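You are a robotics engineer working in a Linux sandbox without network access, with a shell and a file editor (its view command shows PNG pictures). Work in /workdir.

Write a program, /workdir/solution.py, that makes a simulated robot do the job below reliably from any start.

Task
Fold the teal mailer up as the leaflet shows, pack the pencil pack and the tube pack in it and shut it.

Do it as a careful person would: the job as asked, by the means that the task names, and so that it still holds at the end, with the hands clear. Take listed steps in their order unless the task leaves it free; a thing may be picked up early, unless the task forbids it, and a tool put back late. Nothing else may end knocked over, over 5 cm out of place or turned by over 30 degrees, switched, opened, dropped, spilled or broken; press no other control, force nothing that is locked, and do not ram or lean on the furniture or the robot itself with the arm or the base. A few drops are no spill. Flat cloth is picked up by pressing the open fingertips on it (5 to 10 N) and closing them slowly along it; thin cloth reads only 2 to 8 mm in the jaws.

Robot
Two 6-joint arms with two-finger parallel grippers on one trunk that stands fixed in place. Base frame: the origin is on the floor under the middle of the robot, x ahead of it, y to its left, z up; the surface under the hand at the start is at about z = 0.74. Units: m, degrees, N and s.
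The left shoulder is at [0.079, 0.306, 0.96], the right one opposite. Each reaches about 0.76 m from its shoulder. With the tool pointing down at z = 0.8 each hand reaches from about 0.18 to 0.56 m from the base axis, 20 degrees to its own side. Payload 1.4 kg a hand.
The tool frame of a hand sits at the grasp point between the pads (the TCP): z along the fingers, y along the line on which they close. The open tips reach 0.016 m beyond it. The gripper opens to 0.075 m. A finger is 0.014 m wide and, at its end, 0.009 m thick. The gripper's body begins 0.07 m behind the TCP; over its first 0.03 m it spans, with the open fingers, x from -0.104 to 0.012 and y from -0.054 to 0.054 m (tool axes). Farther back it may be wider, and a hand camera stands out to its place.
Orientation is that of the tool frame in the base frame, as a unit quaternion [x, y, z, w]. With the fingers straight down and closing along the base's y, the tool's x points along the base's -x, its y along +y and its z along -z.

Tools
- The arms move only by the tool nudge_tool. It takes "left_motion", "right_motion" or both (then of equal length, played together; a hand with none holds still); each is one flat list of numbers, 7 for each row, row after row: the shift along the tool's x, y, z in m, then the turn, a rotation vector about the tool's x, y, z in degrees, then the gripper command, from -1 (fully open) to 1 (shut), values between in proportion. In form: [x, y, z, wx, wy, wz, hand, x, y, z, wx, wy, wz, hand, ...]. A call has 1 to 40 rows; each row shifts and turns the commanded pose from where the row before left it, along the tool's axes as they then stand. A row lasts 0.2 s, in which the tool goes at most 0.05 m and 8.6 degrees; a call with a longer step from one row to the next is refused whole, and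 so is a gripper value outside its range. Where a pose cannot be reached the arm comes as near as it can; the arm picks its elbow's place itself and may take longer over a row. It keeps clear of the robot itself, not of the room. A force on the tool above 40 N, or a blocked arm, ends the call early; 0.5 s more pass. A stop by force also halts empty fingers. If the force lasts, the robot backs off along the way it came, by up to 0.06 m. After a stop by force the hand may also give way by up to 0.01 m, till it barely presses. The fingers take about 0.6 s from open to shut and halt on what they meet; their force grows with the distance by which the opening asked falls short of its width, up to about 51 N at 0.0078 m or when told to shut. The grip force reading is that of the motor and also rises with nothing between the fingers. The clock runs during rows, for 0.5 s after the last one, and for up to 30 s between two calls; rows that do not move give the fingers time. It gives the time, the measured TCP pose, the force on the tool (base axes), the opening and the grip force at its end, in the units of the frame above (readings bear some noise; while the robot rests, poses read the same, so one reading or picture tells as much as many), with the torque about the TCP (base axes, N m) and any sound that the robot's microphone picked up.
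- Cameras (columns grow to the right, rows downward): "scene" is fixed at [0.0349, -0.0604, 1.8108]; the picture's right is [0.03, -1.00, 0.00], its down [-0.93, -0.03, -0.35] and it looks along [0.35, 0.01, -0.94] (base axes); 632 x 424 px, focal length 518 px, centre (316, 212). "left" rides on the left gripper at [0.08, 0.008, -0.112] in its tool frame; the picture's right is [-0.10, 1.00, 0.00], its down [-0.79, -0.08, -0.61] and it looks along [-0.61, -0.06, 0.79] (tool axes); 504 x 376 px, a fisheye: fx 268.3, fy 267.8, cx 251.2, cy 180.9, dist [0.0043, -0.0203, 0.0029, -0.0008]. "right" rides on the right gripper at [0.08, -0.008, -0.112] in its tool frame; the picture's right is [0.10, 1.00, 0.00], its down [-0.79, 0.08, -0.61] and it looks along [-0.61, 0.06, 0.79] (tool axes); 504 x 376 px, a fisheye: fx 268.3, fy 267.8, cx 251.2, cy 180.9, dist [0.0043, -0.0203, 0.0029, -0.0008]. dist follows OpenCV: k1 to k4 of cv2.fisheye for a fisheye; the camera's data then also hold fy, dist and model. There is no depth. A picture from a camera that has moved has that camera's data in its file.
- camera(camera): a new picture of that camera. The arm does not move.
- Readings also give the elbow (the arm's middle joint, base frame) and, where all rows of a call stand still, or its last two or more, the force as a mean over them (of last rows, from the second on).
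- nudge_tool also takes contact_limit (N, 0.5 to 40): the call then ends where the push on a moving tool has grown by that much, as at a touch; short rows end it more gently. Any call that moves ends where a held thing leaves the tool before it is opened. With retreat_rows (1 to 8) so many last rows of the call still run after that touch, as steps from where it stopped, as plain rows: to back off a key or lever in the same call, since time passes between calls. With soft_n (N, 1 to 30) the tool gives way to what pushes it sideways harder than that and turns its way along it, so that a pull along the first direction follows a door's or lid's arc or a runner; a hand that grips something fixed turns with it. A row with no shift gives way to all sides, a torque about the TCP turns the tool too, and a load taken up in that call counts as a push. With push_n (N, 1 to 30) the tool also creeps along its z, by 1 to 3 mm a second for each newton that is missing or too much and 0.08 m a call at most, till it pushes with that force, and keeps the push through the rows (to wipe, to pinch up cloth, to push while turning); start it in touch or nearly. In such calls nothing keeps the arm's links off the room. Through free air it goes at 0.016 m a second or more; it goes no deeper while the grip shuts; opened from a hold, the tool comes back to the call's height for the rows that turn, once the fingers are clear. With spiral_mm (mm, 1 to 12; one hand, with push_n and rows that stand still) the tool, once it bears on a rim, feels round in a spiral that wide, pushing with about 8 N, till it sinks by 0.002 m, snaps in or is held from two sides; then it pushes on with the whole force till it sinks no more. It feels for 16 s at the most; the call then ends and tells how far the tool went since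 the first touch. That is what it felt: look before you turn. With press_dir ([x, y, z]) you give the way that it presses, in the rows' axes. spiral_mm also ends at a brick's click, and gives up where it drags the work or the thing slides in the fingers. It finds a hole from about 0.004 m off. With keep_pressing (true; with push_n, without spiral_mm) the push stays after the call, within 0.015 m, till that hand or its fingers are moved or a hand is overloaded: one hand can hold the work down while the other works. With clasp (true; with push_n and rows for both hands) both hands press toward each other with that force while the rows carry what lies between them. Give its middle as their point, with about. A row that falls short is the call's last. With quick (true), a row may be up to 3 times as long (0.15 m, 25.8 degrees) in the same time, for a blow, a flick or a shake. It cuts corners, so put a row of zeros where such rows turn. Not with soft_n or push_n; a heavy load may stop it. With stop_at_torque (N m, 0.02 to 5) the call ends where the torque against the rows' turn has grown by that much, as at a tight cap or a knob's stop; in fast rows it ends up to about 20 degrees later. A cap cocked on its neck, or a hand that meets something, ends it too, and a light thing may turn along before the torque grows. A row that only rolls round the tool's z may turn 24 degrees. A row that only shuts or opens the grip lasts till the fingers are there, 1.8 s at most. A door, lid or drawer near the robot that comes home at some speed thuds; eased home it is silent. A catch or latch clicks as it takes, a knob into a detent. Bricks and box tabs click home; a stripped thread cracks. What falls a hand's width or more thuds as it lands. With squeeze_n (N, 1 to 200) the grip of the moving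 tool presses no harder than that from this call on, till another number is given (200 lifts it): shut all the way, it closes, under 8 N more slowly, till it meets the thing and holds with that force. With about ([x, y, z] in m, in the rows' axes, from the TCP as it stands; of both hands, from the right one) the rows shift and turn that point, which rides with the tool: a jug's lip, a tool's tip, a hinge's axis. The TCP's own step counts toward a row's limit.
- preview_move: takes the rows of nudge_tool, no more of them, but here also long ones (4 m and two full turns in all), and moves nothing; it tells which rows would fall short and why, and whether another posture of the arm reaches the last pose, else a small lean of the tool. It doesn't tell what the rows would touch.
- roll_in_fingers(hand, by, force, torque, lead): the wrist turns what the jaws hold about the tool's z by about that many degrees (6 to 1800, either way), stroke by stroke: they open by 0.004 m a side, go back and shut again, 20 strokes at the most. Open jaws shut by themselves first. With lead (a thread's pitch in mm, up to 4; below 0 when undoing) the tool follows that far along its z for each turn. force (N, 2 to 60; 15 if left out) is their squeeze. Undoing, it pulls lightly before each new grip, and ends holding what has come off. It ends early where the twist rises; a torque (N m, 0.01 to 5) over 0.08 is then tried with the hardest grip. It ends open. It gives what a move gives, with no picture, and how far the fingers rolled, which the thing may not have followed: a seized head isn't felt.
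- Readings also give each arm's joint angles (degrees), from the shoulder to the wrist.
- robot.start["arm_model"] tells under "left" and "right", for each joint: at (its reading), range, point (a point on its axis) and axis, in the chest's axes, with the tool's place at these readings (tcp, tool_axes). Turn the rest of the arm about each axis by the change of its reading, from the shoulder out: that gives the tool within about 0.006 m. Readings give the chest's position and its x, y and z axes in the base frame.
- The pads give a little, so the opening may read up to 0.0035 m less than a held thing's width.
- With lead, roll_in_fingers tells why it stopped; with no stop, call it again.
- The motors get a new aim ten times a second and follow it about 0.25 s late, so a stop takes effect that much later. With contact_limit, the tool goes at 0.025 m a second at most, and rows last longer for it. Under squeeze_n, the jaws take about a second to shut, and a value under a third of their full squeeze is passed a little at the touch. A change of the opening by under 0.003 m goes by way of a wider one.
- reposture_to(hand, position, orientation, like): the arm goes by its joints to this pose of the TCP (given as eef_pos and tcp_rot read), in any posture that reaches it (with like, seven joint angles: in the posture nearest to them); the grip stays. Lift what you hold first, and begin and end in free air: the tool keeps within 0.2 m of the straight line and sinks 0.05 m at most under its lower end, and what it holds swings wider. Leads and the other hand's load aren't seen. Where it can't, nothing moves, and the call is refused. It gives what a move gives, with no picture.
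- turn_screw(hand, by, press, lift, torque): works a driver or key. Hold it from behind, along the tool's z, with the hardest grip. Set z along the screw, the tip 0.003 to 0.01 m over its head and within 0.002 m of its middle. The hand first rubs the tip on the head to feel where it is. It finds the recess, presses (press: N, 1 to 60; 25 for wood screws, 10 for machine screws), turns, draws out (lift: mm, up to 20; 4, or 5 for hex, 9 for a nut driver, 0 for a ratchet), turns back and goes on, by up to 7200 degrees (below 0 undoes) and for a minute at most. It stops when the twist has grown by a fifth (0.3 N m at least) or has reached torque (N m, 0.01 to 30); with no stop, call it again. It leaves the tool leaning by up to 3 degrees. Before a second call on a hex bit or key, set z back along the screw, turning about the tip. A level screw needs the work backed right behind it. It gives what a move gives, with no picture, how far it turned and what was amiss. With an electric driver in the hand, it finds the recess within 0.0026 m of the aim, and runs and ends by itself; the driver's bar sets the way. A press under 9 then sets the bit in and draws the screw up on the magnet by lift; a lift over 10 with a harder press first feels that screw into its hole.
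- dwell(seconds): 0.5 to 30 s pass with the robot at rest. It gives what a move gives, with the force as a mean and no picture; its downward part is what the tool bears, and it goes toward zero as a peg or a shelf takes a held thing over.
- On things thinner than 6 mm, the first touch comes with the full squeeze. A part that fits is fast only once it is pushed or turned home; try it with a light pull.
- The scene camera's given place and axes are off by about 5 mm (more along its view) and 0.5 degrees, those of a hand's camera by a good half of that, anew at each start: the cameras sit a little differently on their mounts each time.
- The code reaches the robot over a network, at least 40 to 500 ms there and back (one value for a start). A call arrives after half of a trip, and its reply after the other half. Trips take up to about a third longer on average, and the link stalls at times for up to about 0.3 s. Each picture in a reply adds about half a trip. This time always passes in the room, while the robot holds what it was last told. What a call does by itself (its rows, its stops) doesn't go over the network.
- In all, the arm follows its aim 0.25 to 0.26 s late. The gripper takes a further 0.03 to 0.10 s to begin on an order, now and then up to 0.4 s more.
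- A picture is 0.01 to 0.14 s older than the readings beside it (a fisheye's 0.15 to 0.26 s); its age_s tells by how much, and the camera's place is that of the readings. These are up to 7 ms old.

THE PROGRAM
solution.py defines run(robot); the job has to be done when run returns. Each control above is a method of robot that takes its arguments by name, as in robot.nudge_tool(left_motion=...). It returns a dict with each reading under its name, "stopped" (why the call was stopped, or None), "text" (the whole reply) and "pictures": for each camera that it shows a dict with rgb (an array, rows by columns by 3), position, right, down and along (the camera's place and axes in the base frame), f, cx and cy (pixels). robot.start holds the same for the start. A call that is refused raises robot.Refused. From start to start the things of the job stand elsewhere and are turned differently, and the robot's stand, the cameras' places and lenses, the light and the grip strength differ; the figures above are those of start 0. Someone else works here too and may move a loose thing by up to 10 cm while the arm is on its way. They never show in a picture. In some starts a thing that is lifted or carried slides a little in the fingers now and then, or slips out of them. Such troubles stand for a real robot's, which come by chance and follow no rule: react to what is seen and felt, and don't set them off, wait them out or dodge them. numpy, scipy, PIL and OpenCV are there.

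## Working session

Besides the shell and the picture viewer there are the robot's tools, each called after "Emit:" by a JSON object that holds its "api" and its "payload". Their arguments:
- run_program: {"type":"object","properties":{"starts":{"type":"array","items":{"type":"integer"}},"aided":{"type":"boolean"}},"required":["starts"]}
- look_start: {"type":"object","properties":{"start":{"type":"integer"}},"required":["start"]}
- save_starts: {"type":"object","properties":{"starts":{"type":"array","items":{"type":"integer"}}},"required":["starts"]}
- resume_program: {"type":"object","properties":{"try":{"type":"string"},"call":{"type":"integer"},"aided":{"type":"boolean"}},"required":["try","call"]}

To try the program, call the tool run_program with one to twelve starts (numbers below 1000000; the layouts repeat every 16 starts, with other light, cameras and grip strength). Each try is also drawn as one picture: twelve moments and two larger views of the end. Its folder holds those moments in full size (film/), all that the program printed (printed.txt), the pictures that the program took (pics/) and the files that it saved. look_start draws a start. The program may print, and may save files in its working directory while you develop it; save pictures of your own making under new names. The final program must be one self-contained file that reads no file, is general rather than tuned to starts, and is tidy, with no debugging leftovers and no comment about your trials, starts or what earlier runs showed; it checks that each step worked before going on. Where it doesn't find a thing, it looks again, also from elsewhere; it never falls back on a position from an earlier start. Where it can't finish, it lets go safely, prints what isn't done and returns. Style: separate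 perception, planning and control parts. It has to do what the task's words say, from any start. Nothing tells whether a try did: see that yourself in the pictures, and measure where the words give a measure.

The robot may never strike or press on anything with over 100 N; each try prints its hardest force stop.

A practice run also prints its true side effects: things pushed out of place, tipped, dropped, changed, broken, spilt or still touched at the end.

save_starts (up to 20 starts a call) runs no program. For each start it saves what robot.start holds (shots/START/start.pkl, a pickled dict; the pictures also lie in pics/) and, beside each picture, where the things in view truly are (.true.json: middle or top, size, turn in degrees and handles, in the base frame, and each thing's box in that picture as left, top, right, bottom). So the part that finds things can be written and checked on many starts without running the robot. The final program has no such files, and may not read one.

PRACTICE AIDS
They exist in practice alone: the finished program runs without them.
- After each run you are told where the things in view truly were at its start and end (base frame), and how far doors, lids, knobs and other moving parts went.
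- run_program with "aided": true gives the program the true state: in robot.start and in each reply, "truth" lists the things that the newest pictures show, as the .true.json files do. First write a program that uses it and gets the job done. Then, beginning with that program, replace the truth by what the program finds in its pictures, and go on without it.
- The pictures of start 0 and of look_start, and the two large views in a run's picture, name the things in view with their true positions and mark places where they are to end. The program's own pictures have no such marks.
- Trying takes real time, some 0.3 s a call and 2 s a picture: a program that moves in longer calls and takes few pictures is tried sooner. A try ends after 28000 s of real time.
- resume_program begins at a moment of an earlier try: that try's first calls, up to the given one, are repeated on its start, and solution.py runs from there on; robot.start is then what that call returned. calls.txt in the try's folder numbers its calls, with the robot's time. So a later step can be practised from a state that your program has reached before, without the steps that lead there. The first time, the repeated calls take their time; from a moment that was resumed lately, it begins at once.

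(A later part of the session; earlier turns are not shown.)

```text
call 380 route:3<route [382 84 -81] back=91 be+=90* be-=90 front=91 fe+=90* fe-=90 in+=90* in-=94 lid=8 out+=90* out-=90 top+=90 top-=85 tuck=49 wing+=96 wing-=104 pen[2 -0 11 -2 0]in tub[8 3 28 -2 0]in
Setback while trying to shut the lid: the left hand cannot reach [ 0.37  -0.052  0.915]
call 385 route:3<route [382 84 -81] back=91 be+=90* be-=90 front=91 fe+=90* fe-=90 in+=90* in-=94 lid=8 out+=90* out-=90 top+=90 top-=85 tuck=49 wing+=96 wing-=104 pen[2 -0 11 -2 0]in tub[8 3 28 -2 0]in
SETBACK the left hand cannot reach [ 0.372 -0.052  0.915]
END 0@0 1@4 2@110 3@168 4@219 5@276 6@289 7@315 n 385 t1008 wall1897 [382 84 -81] back=91 be+=90* be-=90 front=91 fe+=90* fe-=90 in+=90* in-=94 lid=8 out+=90* out-=90 top+=90 top-=85 tuck=49 wing+=96 wing-=104 pen[2 -0 11 -2 0]in tub[8 3 28 -2 0]in

start 57: the program ran to its end; ended at 1340 s after 368 calls; force stops 1, the hardest at 40 N; side effects: mailer left side is still touched; picture: runs/084_start57/film.png
truly, at the start (base frame, m): teal mailer middle [0.497, 0.101, 0.741], turned -133.0 degrees; pencil pack middle [0.546, 0.373, 0.748], turned 124.0 degrees; teal mailer inside top [0.5, 0.098, 0.743], turned -133.0 degrees; tube pack middle [0.508, -0.16, 0.748], turned -11.0 degrees
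truly, at the end (base frame, m): teal mailer middle [0.274, -0.107, 0.777], turned 0.0 degrees; pencil pack middle [0.546, 0.373, 0.748], turned 124.0 degrees; teal mailer inside top [0.275, -0.104, 0.775], turned 0.0 degrees; tube pack middle [0.418, -0.456, 0.748], turned 1.0 degrees; teal mailer right front ear middle [0.334, -0.098, 0.85], turned to 87.4 degrees (shut 90.0, open 0.0); teal mailer front wall middle [0.248, -0.11, 0.832], turned to 87.1 degrees (shut 90.0, open 0.0); teal mailer right outer wall middle [0.365, -0.087, 0.833], turned to 52.0 degrees (shut 90.0, open 0.0); teal mailer right wall top middle [0.374, -0.065, 0.852], turned to 53.4 degrees (shut 90.0, open 0.0); teal mailer right inner wall middle [0.347, -0.055, 0.846], turned to 57.8 degrees (shut 90.0, open 0.0); teal mailer tuck flap middle [0.291, 0.094, 0.738], turned to 13.1 degrees (shut 90.0, open 0.0); teal mailer left inner wall middle [0.193, -0.082, 0.757], turned to 91.7 degrees (shut 90.0, open 0.0); teal mailer left outer wall middle [0.187, -0.083, 0.754], turned to 89.5 degrees (shut 90.0, open 0.0); teal mailer back wall middle [0.287, -0.054, 0.748], turned to 84.0 degrees (shut 90.0, open 0.0); teal mailer left wall top middle [0.183, -0.058, 0.768], turned to 87.5 degrees (shut 90.0, open 0.0); teal mailer right lid wing middle [0.375, 0.021, 0.79], turned to 0.4 degrees (shut 90.0, open 0.0); teal mailer lid middle [0.286, 0.02, 0.749], turned to -38.7 degrees (shut 90.0, open 0.0)
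truly, parts that move: teal mailer front wall turns from 90 (shut) to 0 (open) degrees: 0 at the start, -0.7 to 140.5 on the way, 87.1 at the end; teal mailer right front ear turns from 90 (shut) to 0 (open) degrees: -0 at the start, -4.5 to 171 on the way, 87.4 at the end; teal mailer left front ear turns from 90 (shut) to 0 (open) degrees: -0 at the start, -6.1 to 171.7 on the way, 89.4 at the end; teal mailer right inner wall turns from 90 (shut) to 0 (open) degrees: -0 at the start, -0.1 to 103.1 on the way, 57.8 at the end; teal mailer right outer wall turns from 90 (shut) to 0 (open) degrees: -0 at the start, -0.3 to 90.5 on the way, 52 at the end; teal mailer right wall top turns from 90 (shut) to 0 (open) degrees: -0 at the start, -0.1 to 91.7 on the way, 53.4 at the end; teal mailer left outer wall turns from 90 (shut) to 0 (open) degrees: -0 at the start, -0 to 90.5 on the way, 89.5 at the end; teal mailer right back ear turns from 90 (shut) to 0 (open) degrees: 0 at the start, -78.8 to 171.5 on the way, 85.9 at the end
call 188 side_wall:6 [376 3 -90] back=85 be+=-40 be-=87 front=91 fe-=88 in-=51 lid=-41* out-=50 top-=53 tuck=11* pen[546 373 748 124 0] tub[418 -456 748 1 0]
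Setback while trying to fold the first side wall: the side wall has sprung open
call 247 choose:9<stands [304 -104 6]tilt50 back=84 be+=89 be-=89* front=89 fe+=89 fe-=89 in+=100 in-=92 lid=-43 out+=89 out-=90* top+=73 top-=88 tuck=11* pen[546 373 748 124 0] tub[418 -456 748 1 0]
Setback while trying to fold the second side wall: the right hand's camera does not find the mailer
Setback while trying to fold the second side wall: the mailer is not to be seen
Setback while trying to fold the second side wall: the mailer is not to be seen
Setback while trying to fold the second side wall: the mailer is not to be seen
Setback while trying to fold the second side wall: the mailer is not to be seen
Setback while trying to fold the second side wall: the mailer is not to be seen
Setback while trying to fold the second side wall: the mailer is not to be seen
Setback while trying to fold the second side wall: the mailer is not to be seen
Not done: fold the second side wall; put the pencil pack in; put the tube pack in; shut the lid
END 0@0 1@4 2@94 3@142 4@213 n 368 t1340 wall2697 [274 -107 0]tilt62 back=84 be+=86 be-=89* front=87 fe+=87 fe-=89 in+=58 in-=92 lid=-39* out+=52 out-=90 top+=53 top-=88 tuck=13 pen[546 373 748 124 0] tub[418 -456 748 1 0]

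start 59: the program ran to its end; ended at 810 s after 309 calls; force stops 0; side effects: none; picture: runs/084_start59/film.png
truly, at the start (base frame, m): teal mailer middle [0.42, -0.096, 0.741], turned -115.0 degrees; pencil pack middle [0.562, 0.269, 0.748], turned -137.0 degrees; teal mailer inside top [0.424, -0.098, 0.743], turned -115.0 degrees; tube pack middle [0.618, -0.369, 0.748], turned 166.0 degrees; teal mailer left front ear middle [0.395, 0.035, 0.741], turned to -0.0 degrees (shut 90.0, open 0.0); teal mailer front wall middle [0.348, -0.062, 0.741], turned to 0.0 degrees (shut 90.0, open 0.0); teal mailer left outer wall middle [0.47, 0.01, 0.741], turned to -0.0 degrees (shut 90.0, open 0.0); teal mailer left wall top middle [0.484, 0.039, 0.741], turned to -0.0 degrees (shut 90.0, open 0.0); teal mailer left inner wall middle [0.498, 0.068, 0.741], turned to -0.0 degrees (shut 90.0, open 0.0); teal mailer left back ear middle [0.538, -0.033, 0.741], turned to 0.0 degrees (shut 90.0, open 0.0); teal mailer right front ear middle [0.303, -0.159, 0.741], turned to -0.0 degrees (shut 90.0, open 0.0); teal mailer back wall middle [0.493, -0.131, 0.741], turned to -0.0 degrees (shut 90.0, open 0.0); teal mailer right outer wall middle [0.37, -0.202, 0.741], turned to -0.0 degrees (shut 90.0, open 0.0); teal mailer right inner wall middle [0.343, -0.26, 0.741], turned to -0.0 degrees (shut 90.0, open 0.0); teal mailer right wall top middle [0.356, -0.232, 0.741], turned to -0.0 degrees (shut 90.0, open 0.0); teal mailer left lid wing middle [0.607, -0.076, 0.741], turned to 0.0 degrees (shut 90.0, open 0.0)
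truly, at the end (base frame, m): teal mailer middle [0.413, 0.019, 0.741], turned -93.0 degrees; pencil pack middle [0.411, 0.016, 0.751], turned 88.0 degrees; tube pack middle [0.41, 0.009, 0.768], turned -93.0 degrees; teal mailer left wall top middle [0.416, 0.104, 0.8], turned to 83.6 degrees (shut 90.0, open 0.0); teal mailer left outer wall middle [0.417, 0.107, 0.771], turned to 89.5 degrees (shut 90.0, open 0.0); teal mailer left inner wall middle [0.416, 0.1, 0.772], turned to 95.6 degrees (shut 90.0, open 0.0); teal mailer left lid wing middle [0.417, 0.091, 0.777], turned to 103.3 degrees (shut 90.0, open 0.0); teal mailer right wall top middle [0.409, -0.066, 0.8], turned to 85.5 degrees (shut 90.0, open 0.0); teal mailer right outer wall middle [0.409, -0.069, 0.771], turned to 89.5 degrees (shut 90.0, open 0.0); teal mailer lid middle [0.413, 0.019, 0.797], turned to 91.3 degrees (shut 90.0, open 0.0); teal mailer front wall middle [0.361, 0.021, 0.77], turned to 89.1 degrees (shut 90.0, open 0.0); teal mailer tuck flap middle [0.364, 0.021, 0.769], turned to 88.2 degrees (shut 90.0, open 0.0)
truly, parts that move: teal mailer left front ear turns from 90 (shut) to 0 (open) degrees: -0 at the start, -9.6 to 172 on the way, 89.4 at the end; teal mailer front wall turns from 90 (shut) to 0 (open) degrees: 0 at the start, 0 to 142.4 on the way, 89.1 at the end; teal mailer left outer wall turns from 90 (shut) to 0 (open) degrees: -0 at the start, -0 to 90.7 on the way, 89.5 at the end; teal mailer left wall top turns from 90 (shut) to 0 (open) degrees: -0 at the start, -0.1 to 95.7 on the way, 83.6 at the end; teal mailer left inner wall turns from 90 (shut) to 0 (open) degrees: -0 at the start, -15.3 to 109.4 on the way, 95.6 at the end; teal mailer left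 back ear turns from 90 (shut) to 0 (open) degrees: 0 at the start, -78.8 to 172 on the way, 89.5 at the end; teal mailer right front ear turns from 90 (shut) to 0 (open) degrees: -0 at the start, -9.6 to 171.7 on the way, 89.4 at the end; teal mailer back wall turns from 90 (shut) to 0 (open) degrees: -0 at the start, -0 to 163.4 on the way, 91.3 at the end
call 177 side_wall:6 [360 21 -77] back=85 be+=87 be-=89* front=89 fe+=89 fe-=89* in+=47 in-=96 lid=-42 out+=52 out-=90* top+=55 top-=83 tuck=11 pen[562 269 748 -137 0] tub[618 -369 748 166 0]
Setback while trying to fold the second side wall: the side wall has sprung open
call 265 shut:4 [394 90 -84]tilt3 back=91* be+=90* be-=90 front=90* fe+=89 fe-=89 in+=94 in-=96 lid=58 out+=90* out-=90 top+=86 top-=84 tuck=50 wing+=95 wing-=146 pen[3 -2 17 1 3]in tub[12 -2 33 -0 3]in
Setback while trying to shut the lid: stopped in row 12 (left hand): the held thing left the tool; the commanded pose is now the measured one
END 0@0 1@4 2@56 3@92 4@143 5@201 6@214 7@227 n 309 t810 wall1575 [413 19 -93] back=91* be+=90 be-=90 front=89* fe+=89 fe-=89 in+=94 in-=96 lid=91* out+=90 out-=90 top+=86 top-=84 tuck=88* wing+=95 wing-=103 pen[3 -2 11 1 0]in tub[10 -2 28 -0 0]in

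start 48: the program ran to its end; ended at 899 s after 334 calls; force stops 0; side effects: none; picture: runs/084_start48/film.png
truly, at the start (base frame, m): teal mailer middle [0.343, -0.154, 0.741], turned -101.0 degrees; pencil pack middle [0.491, 0.234, 0.748], turned 89.0 degrees; teal mailer inside top [0.347, -0.155, 0.743], turned -101.0 degrees; tube pack middle [0.56, -0.453, 0.748], turned -72.0 degrees; teal mailer right inner wall middle [0.307, -0.332, 0.741], turned to -0.0 degrees (shut 90.0, open 0.0); teal mailer right wall top middle [0.313, -0.301, 0.741], turned to -0.0 degrees (shut 90.0, open 0.0); teal mailer right outer wall middle [0.32, -0.269, 0.741], turned to -0.0 degrees (shut 90.0, open 0.0); teal mailer right front ear middle [0.244, -0.244, 0.741], turned to -0.0 degrees (shut 90.0, open 0.0); teal mailer right back ear middle [0.399, -0.275, 0.741], turned to 0.0 degrees (shut 90.0, open 0.0); teal mailer left inner wall middle [0.379, 0.024, 0.741], turned to -0.0 degrees (shut 90.0, open 0.0); teal mailer right lid wing middle [0.48, -0.282, 0.741], turned to 0.0 degrees (shut 90.0, open 0.0)
truly, at the end (base frame, m): teal mailer middle [0.395, 0.043, 0.741], turned -80.0 degrees; pencil pack middle [0.394, 0.038, 0.751], turned 101.0 degrees; teal mailer inside top [0.399, 0.044, 0.743], turned -80.0 degrees; tube pack middle [0.395, 0.033, 0.768], turned 100.0 degrees; teal mailer left wall top middle [0.379, 0.127, 0.799], turned to 92.4 degrees (shut 90.0, open 0.0); teal mailer left outer wall middle [0.379, 0.13, 0.771], turned to 89.5 degrees (shut 90.0, open 0.0); teal mailer left inner wall middle [0.38, 0.123, 0.771], turned to 86.9 degrees (shut 90.0, open 0.0); teal mailer left lid wing middle [0.382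, 0.115, 0.777], turned to 103.3 degrees (shut 90.0, open 0.0); teal mailer right wall top middle [0.41, -0.04, 0.8], turned to 88.2 degrees (shut 90.0, open 0.0); teal mailer lid middle [0.395, 0.043, 0.797], turned to 91.1 degrees (shut 90.0, open 0.0); teal mailer right outer wall middle [0.411, -0.044, 0.771], turned to 89.5 degrees (shut 90.0, open 0.0); teal mailer right inner wall middle [0.41, -0.037, 0.772], turned to 91.1 degrees (shut 90.0, open 0.0); teal mailer front wall middle [0.344, 0.034, 0.77], turned to 89.1 degrees (shut 90.0, open 0.0); teal mailer tuck flap middle [0.347, 0.035, 0.77], turned to 88.5 degrees (shut 90.0, open 0.0); teal mailer back wall middle [0.445, 0.053, 0.771], turned to 91.3 degrees (shut 90.0, open 0.0)
truly, parts that move: teal mailer right inner wall turns from 90 (shut) to 0 (open) degrees: -0 at the start, -0 to 105.4 on the way, 91.1 at the end; teal mailer right wall top turns from 90 (shut) to 0 (open) degrees: -0 at the start, -0.1 to 98.7 on the way, 88.2 at the end; teal mailer right outer wall turns from 90 (shut) to 0 (open) degrees: -0 at the start, -0 to 90.5 on the way, 89.5 at the end; teal mailer right front ear turns from 90 (shut) to 0 (open) degrees: -0 at the start, -9.6 to 170.9 on the way, 89.4 at the end; teal mailer right back ear turns from 90 (shut) to 0 (open) degrees: 0 at the start, -78.8 to 169.8 on the way, 89.5 at the end; teal mailer left inner wall turns from 90 (shut) to 0 (open) degrees: -0 at the start, -0.1 to 106 on the way, 86.9 at the end; teal mailer right lid wing turns from 90 (shut) to 0 (open) degrees: 0 at the start, -0.2 to 172 on the way, 96.7 at the end; teal mailer front wall turns from 90 (shut) to 0 (open) degrees: 0 at the start, 0 to 142.1 on the way, 89.1 at the end
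call 255 lift:4<stow [368 1 -86] back=86* be+=89 be-=89 front=90* fe+=89 fe-=89 in+=91 in-=87 lid=-42* out+=90 out-=90 top+=88 top-=93 tuck=14* pen[5 -1 11 -0 0]in tub[554 -454 748 -73 0]
Setback while trying to put the tube pack in: stopped in row 3 (right hand): the held thing left the tool; the commanded pose is now the measured one
END 0@0 1@7 2@122 3@146 4@197 5@235 6@248 7@279 n 334 t898 wall1615 [395 43 -80] back=91* be+=90* be-=90 front=89 fe+=89 fe-=89 in+=91 in-=87 lid=91 out+=90 out-=90 top+=88 top-=92 tuck=88* wing+=97* wing-=103 pen[5 -2 11 1 0]in tub[10 -2 28 -0 0]in

start 52: the program ran to its end; ended at 1683 s after 309 calls; force stops 2, the hardest at 43 N; side effects: mailer on the floor; picture: runs/084_start52/film.png
truly, at the start (base frame, m): teal mailer middle [0.532, -0.037, 0.741], turned 60.0 degrees; pencil pack middle [0.551, 0.3, 0.748], turned 153.0 degrees; teal mailer inside top [0.528, -0.036, 0.743], turned 60.0 degrees; tube pack middle [0.566, -0.289, 0.748], turned 9.0 degrees; teal mailer left inner wall middle [0.441, -0.195, 0.741], turned to -0.0 degrees (shut 90.0, open 0.0); teal mailer left wall top middle [0.457, -0.167, 0.741], turned to -0.0 degrees (shut 90.0, open 0.0); teal mailer right lid wing middle [0.442, 0.127, 0.741], turned to 0.0 degrees (shut 90.0, open 0.0); teal mailer tuck flap middle [0.328, 0.079, 0.741], turned to -0.0 degrees (shut 90.0, open 0.0); teal mailer left outer wall middle [0.473, -0.139, 0.741], turned to -0.0 degrees (shut 90.0, open 0.0)
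truly, at the end (base frame, m): pencil pack middle [0.551, 0.3, 0.748], turned 153.0 degrees; tube pack middle [0.566, -0.289, 0.748], turned 9.0 degrees
truly, parts that move: teal mailer left inner wall turns from 90 (shut) to 0 (open) degrees: -0 at the start, -0 to 1.4 on the way, 1.1 at the end; teal mailer left wall top turns from 90 (shut) to 0 (open) degrees: -0 at the start, -0 to 4.8 on the way, 1.2 at the end; teal mailer right lid wing turns from 90 (shut) to 0 (open) degrees: 0 at the start, 0 to 62.3 on the way, 23.2 at the end; teal mailer tuck flap turns from 90 (shut) to 0 (open) degrees: -0 at the start, -0.4 to 69 on the way, 11.5 at the end; teal mailer left outer wall turns from 90 (shut) to 0 (open) degrees: -0 at the start, -0 to 3 on the way, 3 at the end; teal mailer left back ear turns from 90 (shut) to 0 (open) degrees: 0 at the start, -78.8 to 0.5 on the way, -31.8 at the end; teal mailer left lid wing turns from 90 (shut) to 0 (open) degrees: 0 at the start, 0 to 0.4 on the way, 0.2 at the end; teal mailer lid turns from 90 (shut) to 0 (open) degrees: -0 at the start, -81.2 to 4.9 on the way, -43.1 at the end
call 24 bend:2<release [476 -75 61] lid=3 tuck=56 pen[551 300 748 153 0] tub[566 -289 748 9 0]
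Setback while trying to stand the front wall: the left hand fell short: row 1 (row 1: the arm would meet the robot's body; short by 0.01 m and 1.0 degrees)
call 184 roll_wall:12<roll_side [375 12 -89] back=86* be+=101 be-=-41 front=90 fe+=108 fe-=-2 in+=-94 lid=-42* out+=91 top+=63 tuck=11* wing+=23 pen[551 300 748 153 0] tub[566 -289 748 9 0]
Setback while trying to fold the first side wall: stopped in row 4 (right hand): the force on the tool passed its limit at 43 N (the readings are from after the stop); the commanded pose is now the measured one
Setback while trying to fold the first side wall: the mailer is not to be seen
Setback while trying to fold the first side wall: the mailer is not to be seen
Setback while trying to fold the first side wall: the mailer is not to be seen
Setback while trying to fold the first side wall: the mailer is not to be seen
Setback while trying to fold the first side wall: the mailer is not to be seen
Setback while trying to fold the first side wall: the mailer is not to be seen
Setback while trying to fold the first side wall: the mailer is not to be seen
Not done: fold the first side wall; fold the second side wall; put the pencil pack in; put the tube pack in; shut the lid
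END 0@0 1@4 2@118 3@142 n 309 t1682 wall3296 [438 104 58]tilt63 back=89* be+=88* be-=-32* front=93* fe+=89* fe-=23* in+=-22* lid=-43* out+=31* out-=3* top+=26* tuck=12* wing+=23* pen[551 300 748 153 0] tub[566 -289 748 9 0]

start 53: the program ran to its end; ended at 835 s after 313 calls; force stops 1, the hardest at 40 N; side effects: none; picture: runs/084_start53/film.png
truly, at the start (base frame, m): teal mailer middle [0.521, -0.236, 0.742], turned 157.0 degrees; pencil pack middle [0.375, 0.171, 0.748], turned 87.0 degrees; teal mailer inside top [0.519, -0.239, 0.743], turned 157.0 degrees; tube pack middle [0.605, -0.475, 0.748], turned 69.0 degrees; teal mailer right inner wall middle [0.354, -0.164, 0.742], turned to 0.0 degrees (shut 90.0, open 0.0); teal mailer right wall top middle [0.383, -0.177, 0.742], turned to 0.0 degrees (shut 90.0, open 0.0); teal mailer right front ear middle [0.453, -0.121, 0.742], turned to -0.0 degrees (shut 90.0, open 0.0); teal mailer right outer wall middle [0.413, -0.19, 0.742], turned to -0.0 degrees (shut 90.0, open 0.0); teal mailer tuck flap middle [0.428, -0.451, 0.742], turned to 0.0 degrees (shut 90.0, open 0.0); teal mailer right lid wing middle [0.368, -0.344, 0.742], turned to -0.0 degrees (shut 90.0, open 0.0); teal mailer right back ear middle [0.391, -0.266, 0.742], turned to -0.0 degrees (shut 90.0, open 0.0); teal mailer lid middle [0.458, -0.382, 0.742], turned to -0.1 degrees (shut 90.0, open 0.0); teal mailer front wall middle [0.552, -0.162, 0.742], turned to 0.0 degrees (shut 90.0, open 0.0); teal mailer left lid wing middle [0.548, -0.421, 0.742], turned to -0.0 degrees (shut 90.0, open 0.0); teal mailer back wall middle [0.489, -0.31, 0.742], turned to -0.0 degrees (shut 90.0, open 0.0)
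truly, at the end (base frame, m): teal mailer middle [0.395, 0.038, 0.741], turned -86.0 degrees; pencil pack middle [0.394, 0.034, 0.751], turned 94.0 degrees; teal mailer inside top [0.399, 0.039, 0.743], turned -86.0 degrees; tube pack middle [0.395, 0.034, 0.768], turned 93.0 degrees; teal mailer left wall top middle [0.39, 0.123, 0.8], turned to 86.7 degrees (shut 90.0, open 0.0); teal mailer left outer wall middle [0.389, 0.127, 0.771], turned to 89.5 degrees (shut 90.0, open 0.0); teal mailer left inner wall middle [0.39, 0.12, 0.772], turned to 92.6 degrees (shut 90.0, open 0.0); teal mailer left lid wing middle [0.391, 0.11, 0.777], turned to 103.3 degrees (shut 90.0, open 0.0); teal mailer right wall top middle [0.4, -0.047, 0.799], turned to 93.2 degrees (shut 90.0, open 0.0); teal mailer lid middle [0.395, 0.038, 0.797], turned to 91.0 degrees (shut 90.0, open 0.0); teal mailer front wall middle [0.343, 0.035, 0.77], turned to 89.1 degrees (shut 90.0, open 0.0); teal mailer tuck flap middle [0.346, 0.035, 0.77], turned to 88.5 degrees (shut 90.0, open 0.0); teal mailer right outer wall middle [0.4, -0.05, 0.771], turned to 89.5 degrees (shut 90.0, open 0.0); teal mailer right inner wall middle [0.4, -0.043, 0.771], turned to 86.1 degrees (shut 90.0, open 0.0); teal mailer back wall middle [0.446, 0.042, 0.771], turned to 91.3 degrees (shut 90.0, open 0.0)
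truly, parts that move: teal mailer right inner wall turns from 90 (shut) to 0 (open) degrees: 0 at the start, 0 to 110.3 on the way, 86.1 at the end; teal mailer right wall top turns from 90 (shut) to 0 (open) degrees: 0 at the start, -0.1 to 99.1 on the way, 93.2 at the end; teal mailer right front ear turns from 90 (shut) to 0 (open) degrees: -0 at the start, -11.1 to 172 on the way, 89.4 at the end; teal mailer right outer wall turns from 90 (shut) to 0 (open) degrees: -0 at the start, -2 to 90.5 on the way, 89.5 at the end; teal mailer tuck flap turns from 90 (shut) to 0 (open) degrees: 0 at the start, -0.3 to 125.2 on the way, 88.5 at the end; teal mailer right lid wing turns from 90 (shut) to 0 (open) degrees: -0 at the start, -0.3 to 172 on the way, 96.3 at the end; teal mailer right back ear turns from 90 (shut) to 0 (open) degrees: -0 at the start, -78.8 to 170 on the way, 89.5 at the end; teal mailer lid turns from 90 (shut) to 0 (open) degrees: -0.1 at the start, -78.7 to 91.4 on the way, 91 at the end
END 0@0 1@7 2@81 3@127 4@184 5@222 6@235 7@258 n 313 t835 wall1524 [395 38 -86] back=91* be+=90* be-=90 front=89 fe+=89 fe-=89 in+=86* in-=93 lid=91 out+=90 out-=90 top+=93 top-=87 tuck=88 wing+=96* wing-=103 pen[4 -1 11 -0 0]in tub[4 -0 28 -1 0]in

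start 54: the program ran to its end; ended at 877 s after 300 calls; force stops 0; side effects: none; picture: runs/084_start54/film.png
truly, at the start (base frame, m): teal mailer middle [0.419, -0.023, 0.742], turned -88.0 degrees; pencil pack middle [0.596, 0.212, 0.748], turned -102.0 degrees; teal mailer inside top [0.423, -0.023, 0.743], turned -88.0 degrees; tube pack middle [0.58, -0.294, 0.748], turned -120.0 degrees; teal mailer left inner wall middle [0.414, 0.158, 0.742], turned to 0.0 degrees (shut 90.0, open 0.0); teal mailer left wall top middle [0.415, 0.127, 0.742], turned to 0.0 degrees (shut 90.0, open 0.0); teal mailer right inner wall middle [0.424, -0.204, 0.742], turned to 0.0 degrees (shut 90.0, open 0.0); teal mailer left front ear middle [0.337, 0.082, 0.742], turned to -0.0 degrees (shut 90.0, open 0.0); teal mailer left outer wall middle [0.415, 0.095, 0.742], turned to -0.0 degrees (shut 90.0, open 0.0); teal mailer right wall top middle [0.423, -0.173, 0.742], turned to 0.0 degrees (shut 90.0, open 0.0); teal mailer right front ear middle [0.343, -0.132, 0.742], turned to -0.0 degrees (shut 90.0, open 0.0)
truly, at the end (base frame, m): teal mailer middle [0.399, 0.032, 0.741], turned -86.0 degrees; pencil pack middle [0.398, 0.027, 0.751], turned -86.0 degrees; teal mailer inside top [0.403, 0.033, 0.743], turned -86.0 degrees; tube pack middle [0.401, 0.024, 0.768], turned -87.0 degrees; teal mailer left wall top middle [0.393, 0.117, 0.8], turned to 87.8 degrees (shut 90.0, open 0.0); teal mailer left outer wall middle [0.393, 0.121, 0.771], turned to 89.5 degrees (shut 90.0, open 0.0); teal mailer left lid wing middle [0.394, 0.104, 0.778], turned to 103.3 degrees (shut 90.0, open 0.0); teal mailer right wall top middle [0.404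, -0.053, 0.8], turned to 88.8 degrees (shut 90.0, open 0.0); teal mailer lid middle [0.399, 0.032, 0.798], turned to 90.2 degrees (shut 90.0, open 0.0); teal mailer tuck flap middle [0.35, 0.029, 0.771], turned to 89.4 degrees (shut 90.0, open 0.0); teal mailer right outer wall middle [0.405, -0.056, 0.771], turned to 89.5 degrees (shut 90.0, open 0.0); teal mailer front wall middle [0.347, 0.029, 0.77], turned to 89.1 degrees (shut 90.0, open 0.0); teal mailer right inner wall middle [0.404, -0.049, 0.771], turned to 90.4 degrees (shut 90.0, open 0.0); teal mailer back wall middle [0.449, 0.036, 0.771], turned to 91.3 degrees (shut 90.0, open 0.0)
truly, parts that move: teal mailer left inner wall turns from 90 (shut) to 0 (open) degrees: 0 at the start, 0 to 107.3 on the way, 91.4 at the end; teal mailer left wall top turns from 90 (shut) to 0 (open) degrees: 0 at the start, -0.1 to 98.6 on the way, 87.8 at the end; teal mailer right inner wall turns from 90 (shut) to 0 (open) degrees: 0 at the start, -0.1 to 109.9 on the way, 90.4 at the end; teal mailer left front ear turns from 90 (shut) to 0 (open) degrees: -0 at the start, -8.6 to 171.1 on the way, 89.4 at the end; teal mailer left outer wall turns from 90 (shut) to 0 (open) degrees: -0 at the start, -0 to 90.5 on the way, 89.5 at the end; teal mailer right wall top turns from 90 (shut) to 0 (open) degrees: 0 at the start, -0.1 to 98.9 on the way, 88.8 at the end; teal mailer right front ear turns from 90 (shut) to 0 (open) degrees: -0 at the start, -9.2 to 172 on the way, 89.4 at the end; teal mailer right outer wall turns from 90 (shut) to 0 (open) degrees: -0 at the start, -0 to 90.4 on the way, 89.5 at the end
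END 0@0 1@4 2@94 3@130 4@181 5@219 6@232 7@245 n 300 t877 wall1605 [399 32 -86] back=91* be+=90* be-=90 front=89 fe+=89 fe-=89 in+=90* in-=91 lid=90 out+=90 out-=90 top+=89 top-=88 tuck=89 wing+=97* wing-=103 pen[5 -1 11 -0 0]in tub[8 1 28 -1 0]in

start 56: the program ran to its end; ended at 1007 s after 356 calls; force stops 1, the hardest at 40 N; side effects: none; picture: runs/084_start56/film.png
truly, at the start (base frame, m): teal mailer middle [0.302, -0.113, 0.741], turned -81.0 degrees; pencil pack middle [0.283, 0.226, 0.748], turned -61.0 degrees; teal mailer inside top [0.306, -0.112, 0.743], turned -81.0 degrees; tube pack middle [0.562, -0.282, 0.748], turned -2.0 degrees; teal mailer left inner wall middle [0.273, 0.066, 0.741], turned to -0.0 degrees (shut 90.0, open 0.0); teal mailer left wall top middle [0.278, 0.035, 0.741], turned to -0.0 degrees (shut 90.0, open 0.0); teal mailer left back ear middle [0.363, 0.006, 0.741], turned to 0.0 degrees (shut 90.0, open 0.0); teal mailer left outer wall middle [0.284, 0.003, 0.741], turned to -0.0 degrees (shut 90.0, open 0.0); teal mailer left lid wing middle [0.444, 0.009, 0.741], turned to 0.0 degrees (shut 90.0, open 0.0); teal mailer left front ear middle [0.207, -0.019, 0.741], turned to -0.0 degrees (shut 90.0, open 0.0); teal mailer back wall middle [0.382, -0.1, 0.741], turned to -0.0 degrees (shut 90.0, open 0.0); teal mailer lid middle [0.46, -0.088, 0.741], turned to -0.0 degrees (shut 90.0, open 0.0); teal mailer front wall middle [0.223, -0.126, 0.741], turned to 0.0 degrees (shut 90.0, open 0.0); teal mailer tuck flap middle [0.534, -0.076, 0.741], turned to -0.0 degrees (shut 90.0, open 0.0); teal mailer right inner wall middle [0.331, -0.292, 0.741], turned to -0.0 degrees (shut 90.0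, open 0.0); teal mailer right back ear middle [0.397, -0.206, 0.741], turned to 0.0 degrees (shut 90.0, open 0.0)
truly, at the end (base frame, m): teal mailer middle [0.393, 0.032, 0.741], turned -85.0 degrees; pencil pack middle [0.393, 0.028, 0.751], turned -86.0 degrees; teal mailer inside top [0.397, 0.033, 0.743], turned -85.0 degrees; tube pack middle [0.397, 0.026, 0.768], turned 94.0 degrees; teal mailer left wall top middle [0.386, 0.117, 0.8], turned to 81.9 degrees (shut 90.0, open 0.0); teal mailer left outer wall middle [0.386, 0.12, 0.771], turned to 89.6 degrees (shut 90.0, open 0.0); teal mailer left inner wall middle [0.386, 0.113, 0.772], turned to 97.3 degrees (shut 90.0, open 0.0); teal mailer left lid wing middle [0.388, 0.104, 0.777], turned to 103.3 degrees (shut 90.0, open 0.0); teal mailer right wall top middle [0.4, -0.053, 0.8], turned to 82.8 degrees (shut 90.0, open 0.0); teal mailer right outer wall middle [0.4, -0.056, 0.771], turned to 89.6 degrees (shut 90.0, open 0.0); teal mailer lid middle [0.393, 0.032, 0.797], turned to 91.3 degrees (shut 90.0, open 0.0); teal mailer right inner wall middle [0.4, -0.049, 0.772], turned to 96.4 degrees (shut 90.0, open 0.0); teal mailer front wall middle [0.341, 0.028, 0.77], turned to 89.1 degrees (shut 90.0, open 0.0); teal mailer tuck flap middle [0.344, 0.028, 0.769], turned to 88.3 degrees (shut 90.0, open 0.0); teal mailer back wall middle [0.444, 0.036, 0.771], turned to 91.3 degrees (shut 90.0, open 0.0)
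truly, parts that move: teal mailer left inner wall turns from 90 (shut) to 0 (open) degrees: -0 at the start, -0.2 to 110.5 on the way, 97.3 at the end; teal mailer left wall top turns from 90 (shut) to 0 (open) degrees: -0 at the start, -0.2 to 98.8 on the way, 81.9 at the end; teal mailer left back ear turns from 90 (shut) to 0 (open) degrees: 0 at the start, -78.4 to 171.5 on the way, 89.5 at the end; teal mailer left outer wall turns from 90 (shut) to 0 (open) degrees: -0 at the start, -0 to 90.5 on the way, 89.6 at the end; teal mailer left lid wing turns from 90 (shut) to 0 (open) degrees: 0 at the start, 0 to 172 on the way, 103.3 at the end; teal mailer left front ear turns from 90 (shut) to 0 (open) degrees: -0 at the start, -10.7 to 171.2 on the way, 89.4 at the end; teal mailer back wall turns from 90 (shut) to 0 (open) degrees: -0 at the start, -0.1 to 163.1 on the way, 91.3 at the end; teal mailer lid turns from 90 (shut) to 0 (open) degrees: -0 at the start, -75.9 to 91.4 on the way, 91.3 at the end
call 21 take:27<set_aside [302 -113 -81]  pen[416 362 748 0 0] tub[480 -274 748 -8 0]
Setback while trying to stand the front wall: the tube pack is not in the jaws
END 0@0 1@4 2@129 3@153 4@227 5@275 6@288 7@301 n 356 t1007 wall1703 [393 32 -85] back=91* be+=90* be-=90 front=89* fe+=89 fe-=89 in+=96 in-=97 lid=91 out+=90 out-=90 top+=83 top-=82 tuck=88* wing+=97 wing-=103 pen[4 -0 11 -1 0]in tub[6 3 28 -1 0]in

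start 58: the program ran to its end; ended at 744 s after 279 calls; force stops 0; side effects: none; picture: runs/084_start58/film.png
truly, at the start (base frame, m): teal mailer middle [0.434, 0.146, 0.742], turned -73.0 degrees; pencil pack middle [0.55, 0.419, 0.748], turned 118.0 degrees; teal mailer inside top [0.438, 0.148, 0.743], turned -73.0 degrees; tube pack middle [0.585, -0.052, 0.748], turned -85.0 degrees; teal mailer left inner wall middle [0.383, 0.32, 0.742], turned to 0.0 degrees (shut 90.0, open 0.0); teal mailer left wall top middle [0.392, 0.29, 0.742], turned to 0.0 degrees (shut 90.0, open 0.0); teal mailer left front ear middle [0.328, 0.227, 0.742], turned to -0.0 degrees (shut 90.0, open 0.0); teal mailer left outer wall middle [0.401, 0.259, 0.742], turned to -0.0 degrees (shut 90.0, open 0.0)
truly, at the end (base frame, m): teal mailer middle [0.411, 0.032, 0.741], turned -82.0 degrees; pencil pack middle [0.413, 0.032, 0.751], turned 98.0 degrees; teal mailer inside top [0.415, 0.033, 0.743], turned -82.0 degrees; tube pack middle [0.414, 0.021, 0.768], turned -82.0 degrees; teal mailer left wall top middle [0.399, 0.117, 0.799], turned to 90.5 degrees (shut 90.0, open 0.0); teal mailer left outer wall middle [0.399, 0.12, 0.771], turned to 89.5 degrees (shut 90.0, open 0.0); teal mailer left inner wall middle [0.4, 0.113, 0.771], turned to 88.8 degrees (shut 90.0, open 0.0); teal mailer left lid wing middle [0.401, 0.104, 0.778], turned to 103.3 degrees (shut 90.0, open 0.0); teal mailer right wall top middle [0.422, -0.052, 0.799], turned to 90.7 degrees (shut 90.0, open 0.0); teal mailer lid middle [0.411, 0.032, 0.799], turned to 89.7 degrees (shut 90.0, open 0.0); teal mailer right outer wall middle [0.423, -0.056, 0.771],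 turned to 89.5 degrees (shut 90.0, open 0.0); teal mailer tuck flap middle [0.362, 0.026, 0.772], turned to 89.9 degrees (shut 90.0, open 0.0); teal mailer front wall middle [0.359, 0.025, 0.77], turned to 89.1 degrees (shut 90.0, open 0.0); teal mailer right inner wall middle [0.422, -0.048, 0.771], turned to 88.6 degrees (shut 90.0, open 0.0); teal mailer back wall middle [0.461, 0.039, 0.771], turned to 91.3 degrees (shut 90.0, open 0.0)
truly, parts that move: teal mailer left inner wall turns from 90 (shut) to 0 (open) degrees: 0 at the start, -0.1 to 104.9 on the way, 88.8 at the end; teal mailer left wall top turns from 90 (shut) to 0 (open) degrees: 0 at the start, -0.1 to 99 on the way, 90.5 at the end; teal mailer left front ear turns from 90 (shut) to 0 (open) degrees: -0 at the start, -10.4 to 171.5 on the way, 89.4 at the end; teal mailer left outer wall turns from 90 (shut) to 0 (open) degrees: -0 at the start, -0 to 90.5 on the way, 89.5 at the end; teal mailer front wall turns from 90 (shut) to 0 (open) degrees: -0 at the start, -0 to 142.8 on the way, 89.1 at the end; teal mailer left back ear turns from 90 (shut) to 0 (open) degrees: 0 at the start, -76.9 to 172 on the way, 89.5 at the end; teal mailer back wall turns from 90 (shut) to 0 (open) degrees: 0 at the start, -0.2 to 162.9 on the way, 91.3 at the end; teal mailer left lid wing turns from 90 (shut) to 0 (open) degrees: -0 at the start, -0 to 172 on the way, 103.3 at the end
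END 0@0 1@7 2@72 3@108 4@161 5@199 6@211 7@224 n 279 t744 wall1485 [411 32 -82] back=91* be+=90* be-=90 front=89 fe+=89 fe-=89 in+=89* in-=89 lid=90 out+=90 out-=90 top+=91 top-=90 tuck=90 wing+=97* wing-=103 pen[0 2 11 -0 0]in tub[11 1 28 -0 0]in

start 62: the program ran to its end; ended at 1109 s after 441 calls; force stops 1, the hardest at 40 N; side effects: none; picture: runs/084_start62/film.png
truly, at the start (base frame, m): teal mailer middle [0.467, -0.059, 0.741], turned 139.0 degrees; pencil pack middle [0.339, 0.202, 0.748], turned -173.0 degrees; teal mailer inside top [0.464, -0.062, 0.743], turned 139.0 degrees; tube pack middle [0.526, -0.355, 0.748], turned 163.0 degrees; teal mailer tuck flap middle [0.314, -0.238, 0.741], turned to -0.0 degrees (shut 90.0, open 0.0); teal mailer left lid wing middle [0.437, -0.244, 0.741], turned to 0.0 degrees (shut 90.0, open 0.0); teal mailer lid middle [0.363, -0.18, 0.741], turned to -0.0 degrees (shut 90.0, open 0.0); teal mailer right inner wall middle [0.329, 0.059, 0.741], turned to -0.0 degrees (shut 90.0, open 0.0); teal mailer right front ear middle [0.436, 0.071, 0.741], turned to -0.0 degrees (shut 90.0, open 0.0)
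truly, at the end (base frame, m): teal mailer middle [0.391, -0.001, 0.741], turned -89.0 degrees; pencil pack middle [0.415, 0.361, 0.748], turned -180.0 degrees; teal mailer inside top [0.395, -0.001, 0.743], turned -89.0 degrees; tube pack middle [0.526, -0.355, 0.748], turned 163.0 degrees; teal mailer right inner wall middle [0.392, -0.182, 0.742], turned to 0.4 degrees (shut 90.0, open 0.0); teal mailer left wall top middle [0.39, 0.123, 0.791], turned to 39.6 degrees (shut 90.0, open 0.0); teal mailer right wall top middle [0.392, -0.151, 0.742], turned to 0.6 degrees (shut 90.0, open 0.0); teal mailer right front ear middle [0.333, -0.109, 0.768], turned to -1.5 degrees (shut 90.0, open 0.0); teal mailer left inner wall middle [0.39, 0.096, 0.802], turned to 72.2 degrees (shut 90.0, open 0.0); teal mailer right lid wing middle [0.49, -0.098, 0.831], turned to 0.3 degrees (shut 90.0, open 0.0); teal mailer right outer wall middle [0.392, -0.119, 0.742], turned to 0.2 degrees (shut 90.0, open 0.0); teal mailer left outer wall middle [0.39, 0.105, 0.765], turned to 52.0 degrees (shut 90.0, open 0.0); teal mailer left front ear middle [0.354, 0.085, 0.774], turned to 87.5 degrees (shut 90.0, open 0.0); teal mailer left lid wing middle [0.488, 0.098, 0.831], turned to 0.6 degrees (shut 90.0, open 0.0); teal mailer right back ear middle [0.461, -0.103, 0.767], turned to -40.1 degrees (shut 90.0, open 0.0); teal mailer left back ear middle [0.423, 0.085, 0.772], turned to 87.3 degrees (shut 90.0, open 0.0)
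truly, parts that move: teal mailer tuck flap turns from 90 (shut) to 0 (open) degrees: -0 at the start, -0.1 to 66.1 on the way, 11.3 at the end; teal mailer left lid wing turns from 90 (shut) to 0 (open) degrees: 0 at the start, 0 to 1 on the way, 0.6 at the end; teal mailer lid turns from 90 (shut) to 0 (open) degrees: -0 at the start, -80.6 to 7.8 on the way, -43 at the end; teal mailer right inner wall turns from 90 (shut) to 0 (open) degrees: -0 at the start, -0 to 0.6 on the way, 0.4 at the end; teal mailer right front ear turns from 90 (shut) to 0 (open) degrees: -0 at the start, -11.3 to 0.2 on the way, -1.5 at the end; teal mailer right lid wing turns from 90 (shut) to 0 (open) degrees: 0 at the start, 0 to 0.6 on the way, 0.3 at the end; teal mailer back wall turns from 90 (shut) to 0 (open) degrees: -0 at the start, -0.3 to 163.4 on the way, 82.1 at the end; teal mailer left back ear turns from 90 (shut) to 0 (open) degrees: 0 at the start, -78.8 to 170.7 on the way, 87.3 at the end
ck=11* pen[415 361 748 -180 0] tub[526 -355 748 163 0]
Setback while trying to fold the first side wall: stopped in row 3 (left hand): the held thing left the tool; the commanded pose is now the measured one
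call 213 seat:8<double_up [392 4 -89] back=85 be+=-40 be-=90 front=90 fe-=90 in-=119 lid=-42* out-=90 top-=60 tuck=11* pen[415 361 748 -180 0] tub[526 -355 748 163 0]
Setback while trying to fold the first side wall: stopped in row 2 (left hand): the held thing left the tool; the commanded pose is now the measured one
call 255 side_wall:6 [387 3 -89] back=84 be+=-40 be-=87 front=91 fe-=88 in-=72 lid=-42* out-=52 top-=38 tuck=11* pen[415 361 748 -180 0] tub[526 -355 748 163 0]
Setback while trying to fold the first side wall: the side wall has sprung open
call 278 seat:8<double_up [393 4 -89] back=84 be+=-40 be-=90 front=90 fe-=90 in-=119 lid=-42* out-=90 top-=60 tuck=11* pen[415 361 748 -180 0] tub[526 -355 748 163 0]
Setback while trying to fold the first side wall: stopped in row 3 (left hand): the held thing left the tool; the commanded pose is now the measured one
call 313 seat:8<double_up [392 3 -89] back=84 be+=-40 be-=90 front=90 fe-=90 in-=118 lid=-42* out-=90 top-=61 tuck=11* pen[415 361 748 -180 0] tub[526 -355 748 163 0]
Setback while trying to fold the first side wall: stopped in row 5 (left hand): the force on the tool passed its limit at 40 N (the readings are from after the stop); the commanded pose is now the measured one
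call 357 side_wall:6 [389 2 -89] back=82 be+=-40 be-=87 front=91 fe-=88 in-=72 lid=-43* out-=52 top-=38 tuck=11* pen[415 361 748 -180 0] tub[526 -355 748 163 0]
Setback while trying to fold the first side wall: the side wall has sprung open
call 397 side_wall:6 [390 3 -90] back=82 be+=-40 be-=87 front=91 fe-=88 in-=72 lid=-43* out-=52 top-=40 tuck=11* pen[415 361 748 -180 0] tub[526 -355 748 163 0]
Setback while trying to fold the first side wall: the side wall has sprung open
call 437 side_wall:6 [391 -1 -90] back=82 be+=-40 be-=87 front=91 fe-=88 in-=72 lid=-43* out-=52 top-=40 tuck=11* pen[415 361 748 -180 0] tub[526 -355 748 163 0]
Setback while trying to fold the first side wall: the side wall has sprung open
Not done: fold the first side wall; fold the second side wall; put the pencil pack in; put the tube pack in; shut the lid
END 0@0 1@8 2@113 3@137 n 441 t1109 wall2126 [391 -1 -89] back=82* be+=-40 be-=87 front=76* fe-=88 in-=72 lid=-43* out-=52 top-=40 tuck=11* pen[415 361 748 -180 0] tub[526 -355 748 163 0]

start 63: the program ran to its end; ended at 1054 s after 372 calls; force stops 3, the hardest at 40 N; side effects: none; picture: runs/084_start63/film.png
truly, at the start (base frame, m): teal mailer middle [0.437, -0.029, 0.741], turned 108.0 degrees; pencil pack middle [0.243, 0.261, 0.748], turned 123.0 degrees; teal mailer inside top [0.433, -0.03, 0.743], turned 108.0 degrees; tube pack middle [0.362, -0.258, 0.748], turned 140.0 degrees; teal mailer right back ear middle [0.328, 0.049, 0.741], turned to 0.0 degrees (shut 90.0, open 0.0); teal mailer right inner wall middle [0.381, 0.144, 0.741], turned to -0.0 degrees (shut 90.0, open 0.0); teal mailer right wall top middle [0.39, 0.114, 0.741], turned to -0.0 degrees (shut 90.0, open 0.0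); teal mailer right outer wall middle [0.4, 0.083, 0.741], turned to -0.0 degrees (shut 90.0, open 0.0); teal mailer right lid wing middle [0.255, 0.015, 0.741], turned to 0.0 degrees (shut 90.0, open 0.0); teal mailer left lid wing middle [0.315, -0.171, 0.741], turned to 0.0 degrees (shut 90.0, open 0.0); teal mailer lid middle [0.285, -0.078, 0.741], turned to -0.0 degrees (shut 90.0, open 0.0); teal mailer right front ear middle [0.479, 0.098, 0.741], turned to -0.0 degrees (shut 90.0, open 0.0); teal mailer left back ear middle [0.395, -0.155, 0.741], turned to 0.0 degrees (shut 90.0, open 0.0); teal mailer tuck flap middle [0.214, -0.101, 0.741], turned to -0.0 degrees (shut 90.0, open 0.0); teal mailer back wall middle [0.36, -0.054, 0.741], turned to -0.0 degrees (shut 90.0, open 0.0); teal mailer left outer wall middle [0.473, -0.14, 0.741], turned to -0.0 degrees (shut 90.0, open 0.0)
truly, at the end (base frame, m): teal mailer middle [0.402, 0.041, 0.741], turned -84.0 degrees; pencil pack middle [0.402, 0.033, 0.751], turned 97.0 degrees; teal mailer inside top [0.406, 0.042, 0.743], turned -84.0 degrees; tube pack middle [0.37, -0.094, 0.748], turned -98.0 degrees; teal mailer left wall top middle [0.392, 0.126, 0.8], turned to 81.5 degrees (shut 90.0, open 0.0); teal mailer left outer wall middle [0.392, 0.129, 0.771], turned to 89.6 degrees (shut 90.0, open 0.0); teal mailer left lid wing middle [0.395, 0.113, 0.777], turned to 103.3 degrees (shut 90.0, open 0.0); teal mailer right wall top middle [0.411, -0.044, 0.8], turned to 88.6 degrees (shut 90.0, open 0.0); teal mailer lid middle [0.402, 0.041, 0.797], turned to 91.0 degrees (shut 90.0, open 0.0); teal mailer front wall middle [0.35, 0.035, 0.77], turned to 89.1 degrees (shut 90.0, open 0.0); teal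 mailer tuck flap middle [0.353, 0.036, 0.77], turned to 88.6 degrees (shut 90.0, open 0.0); teal mailer right outer wall middle [0.412, -0.047, 0.771], turned to 89.5 degrees (shut 90.0, open 0.0); teal mailer right inner wall middle [0.411, -0.04, 0.771], turned to 90.6 degrees (shut 90.0, open 0.0); teal mailer back wall middle [0.452, 0.047, 0.771], turned to 91.3 degrees (shut 90.0, open 0.0)
truly, parts that move: teal mailer right back ear turns from 90 (shut) to 0 (open) degrees: 0 at the start, -78.8 to 171.8 on the way, 89.5 at the end; teal mailer right inner wall turns from 90 (shut) to 0 (open) degrees: -0 at the start, -0.1 to 99.4 on the way, 90.6 at the end; teal mailer right wall top turns from 90 (shut) to 0 (open) degrees: -0 at the start, -0.1 to 98 on the way, 88.6 at the end; teal mailer right outer wall turns from 90 (shut) to 0 (open) degrees: -0 at the start, -0 to 90.5 on the way, 89.5 at the end; teal mailer right lid wing turns from 90 (shut) to 0 (open) degrees: 0 at the start, 0 to 172 on the way, 96.9 at the end; teal mailer left lid wing turns from 90 (shut) to 0 (open) degrees: 0 at the start, 0 to 172 on the way, 103.3 at the end; teal mailer lid turns from 90 (shut) to 0 (open) degrees: -0 at the start, -76 to 91.4 on the way, 91 at the end; teal mailer right front ear turns from 90 (shut) to 0 (open) degrees: -0 at the start, -12.4 to 171.2 on the way, 89.4 at the end
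call 286 take:27<stow [380 9 -88] back=86* be+=89 be-=89 front=91* fe+=89 fe-=90 in+=91 in-=98 lid=-41* out+=90 out-=90 top+=89 top-=81 tuck=16* wing-=24 pen[0 2 11 -0 0]in tub[468 -333 748 -134 0]
Setback while trying to put the tube pack in: the tube pack is not in the jaws
END 0@0 1@4 2@110 3@168 4@229 5@267 6@280 7@315 n 372 t1054 wall1833 [402 41 -84] back=91 be+=90* be-=90* front=89 fe+=89* fe-=90* in+=91 in-=98 lid=91 out+=90 out-=90 top+=89 top-=82 tuck=89 wing+=97 wing-=103 pen[8 -1 11 1 0]in tub[370 -94 748 -98 0]
```

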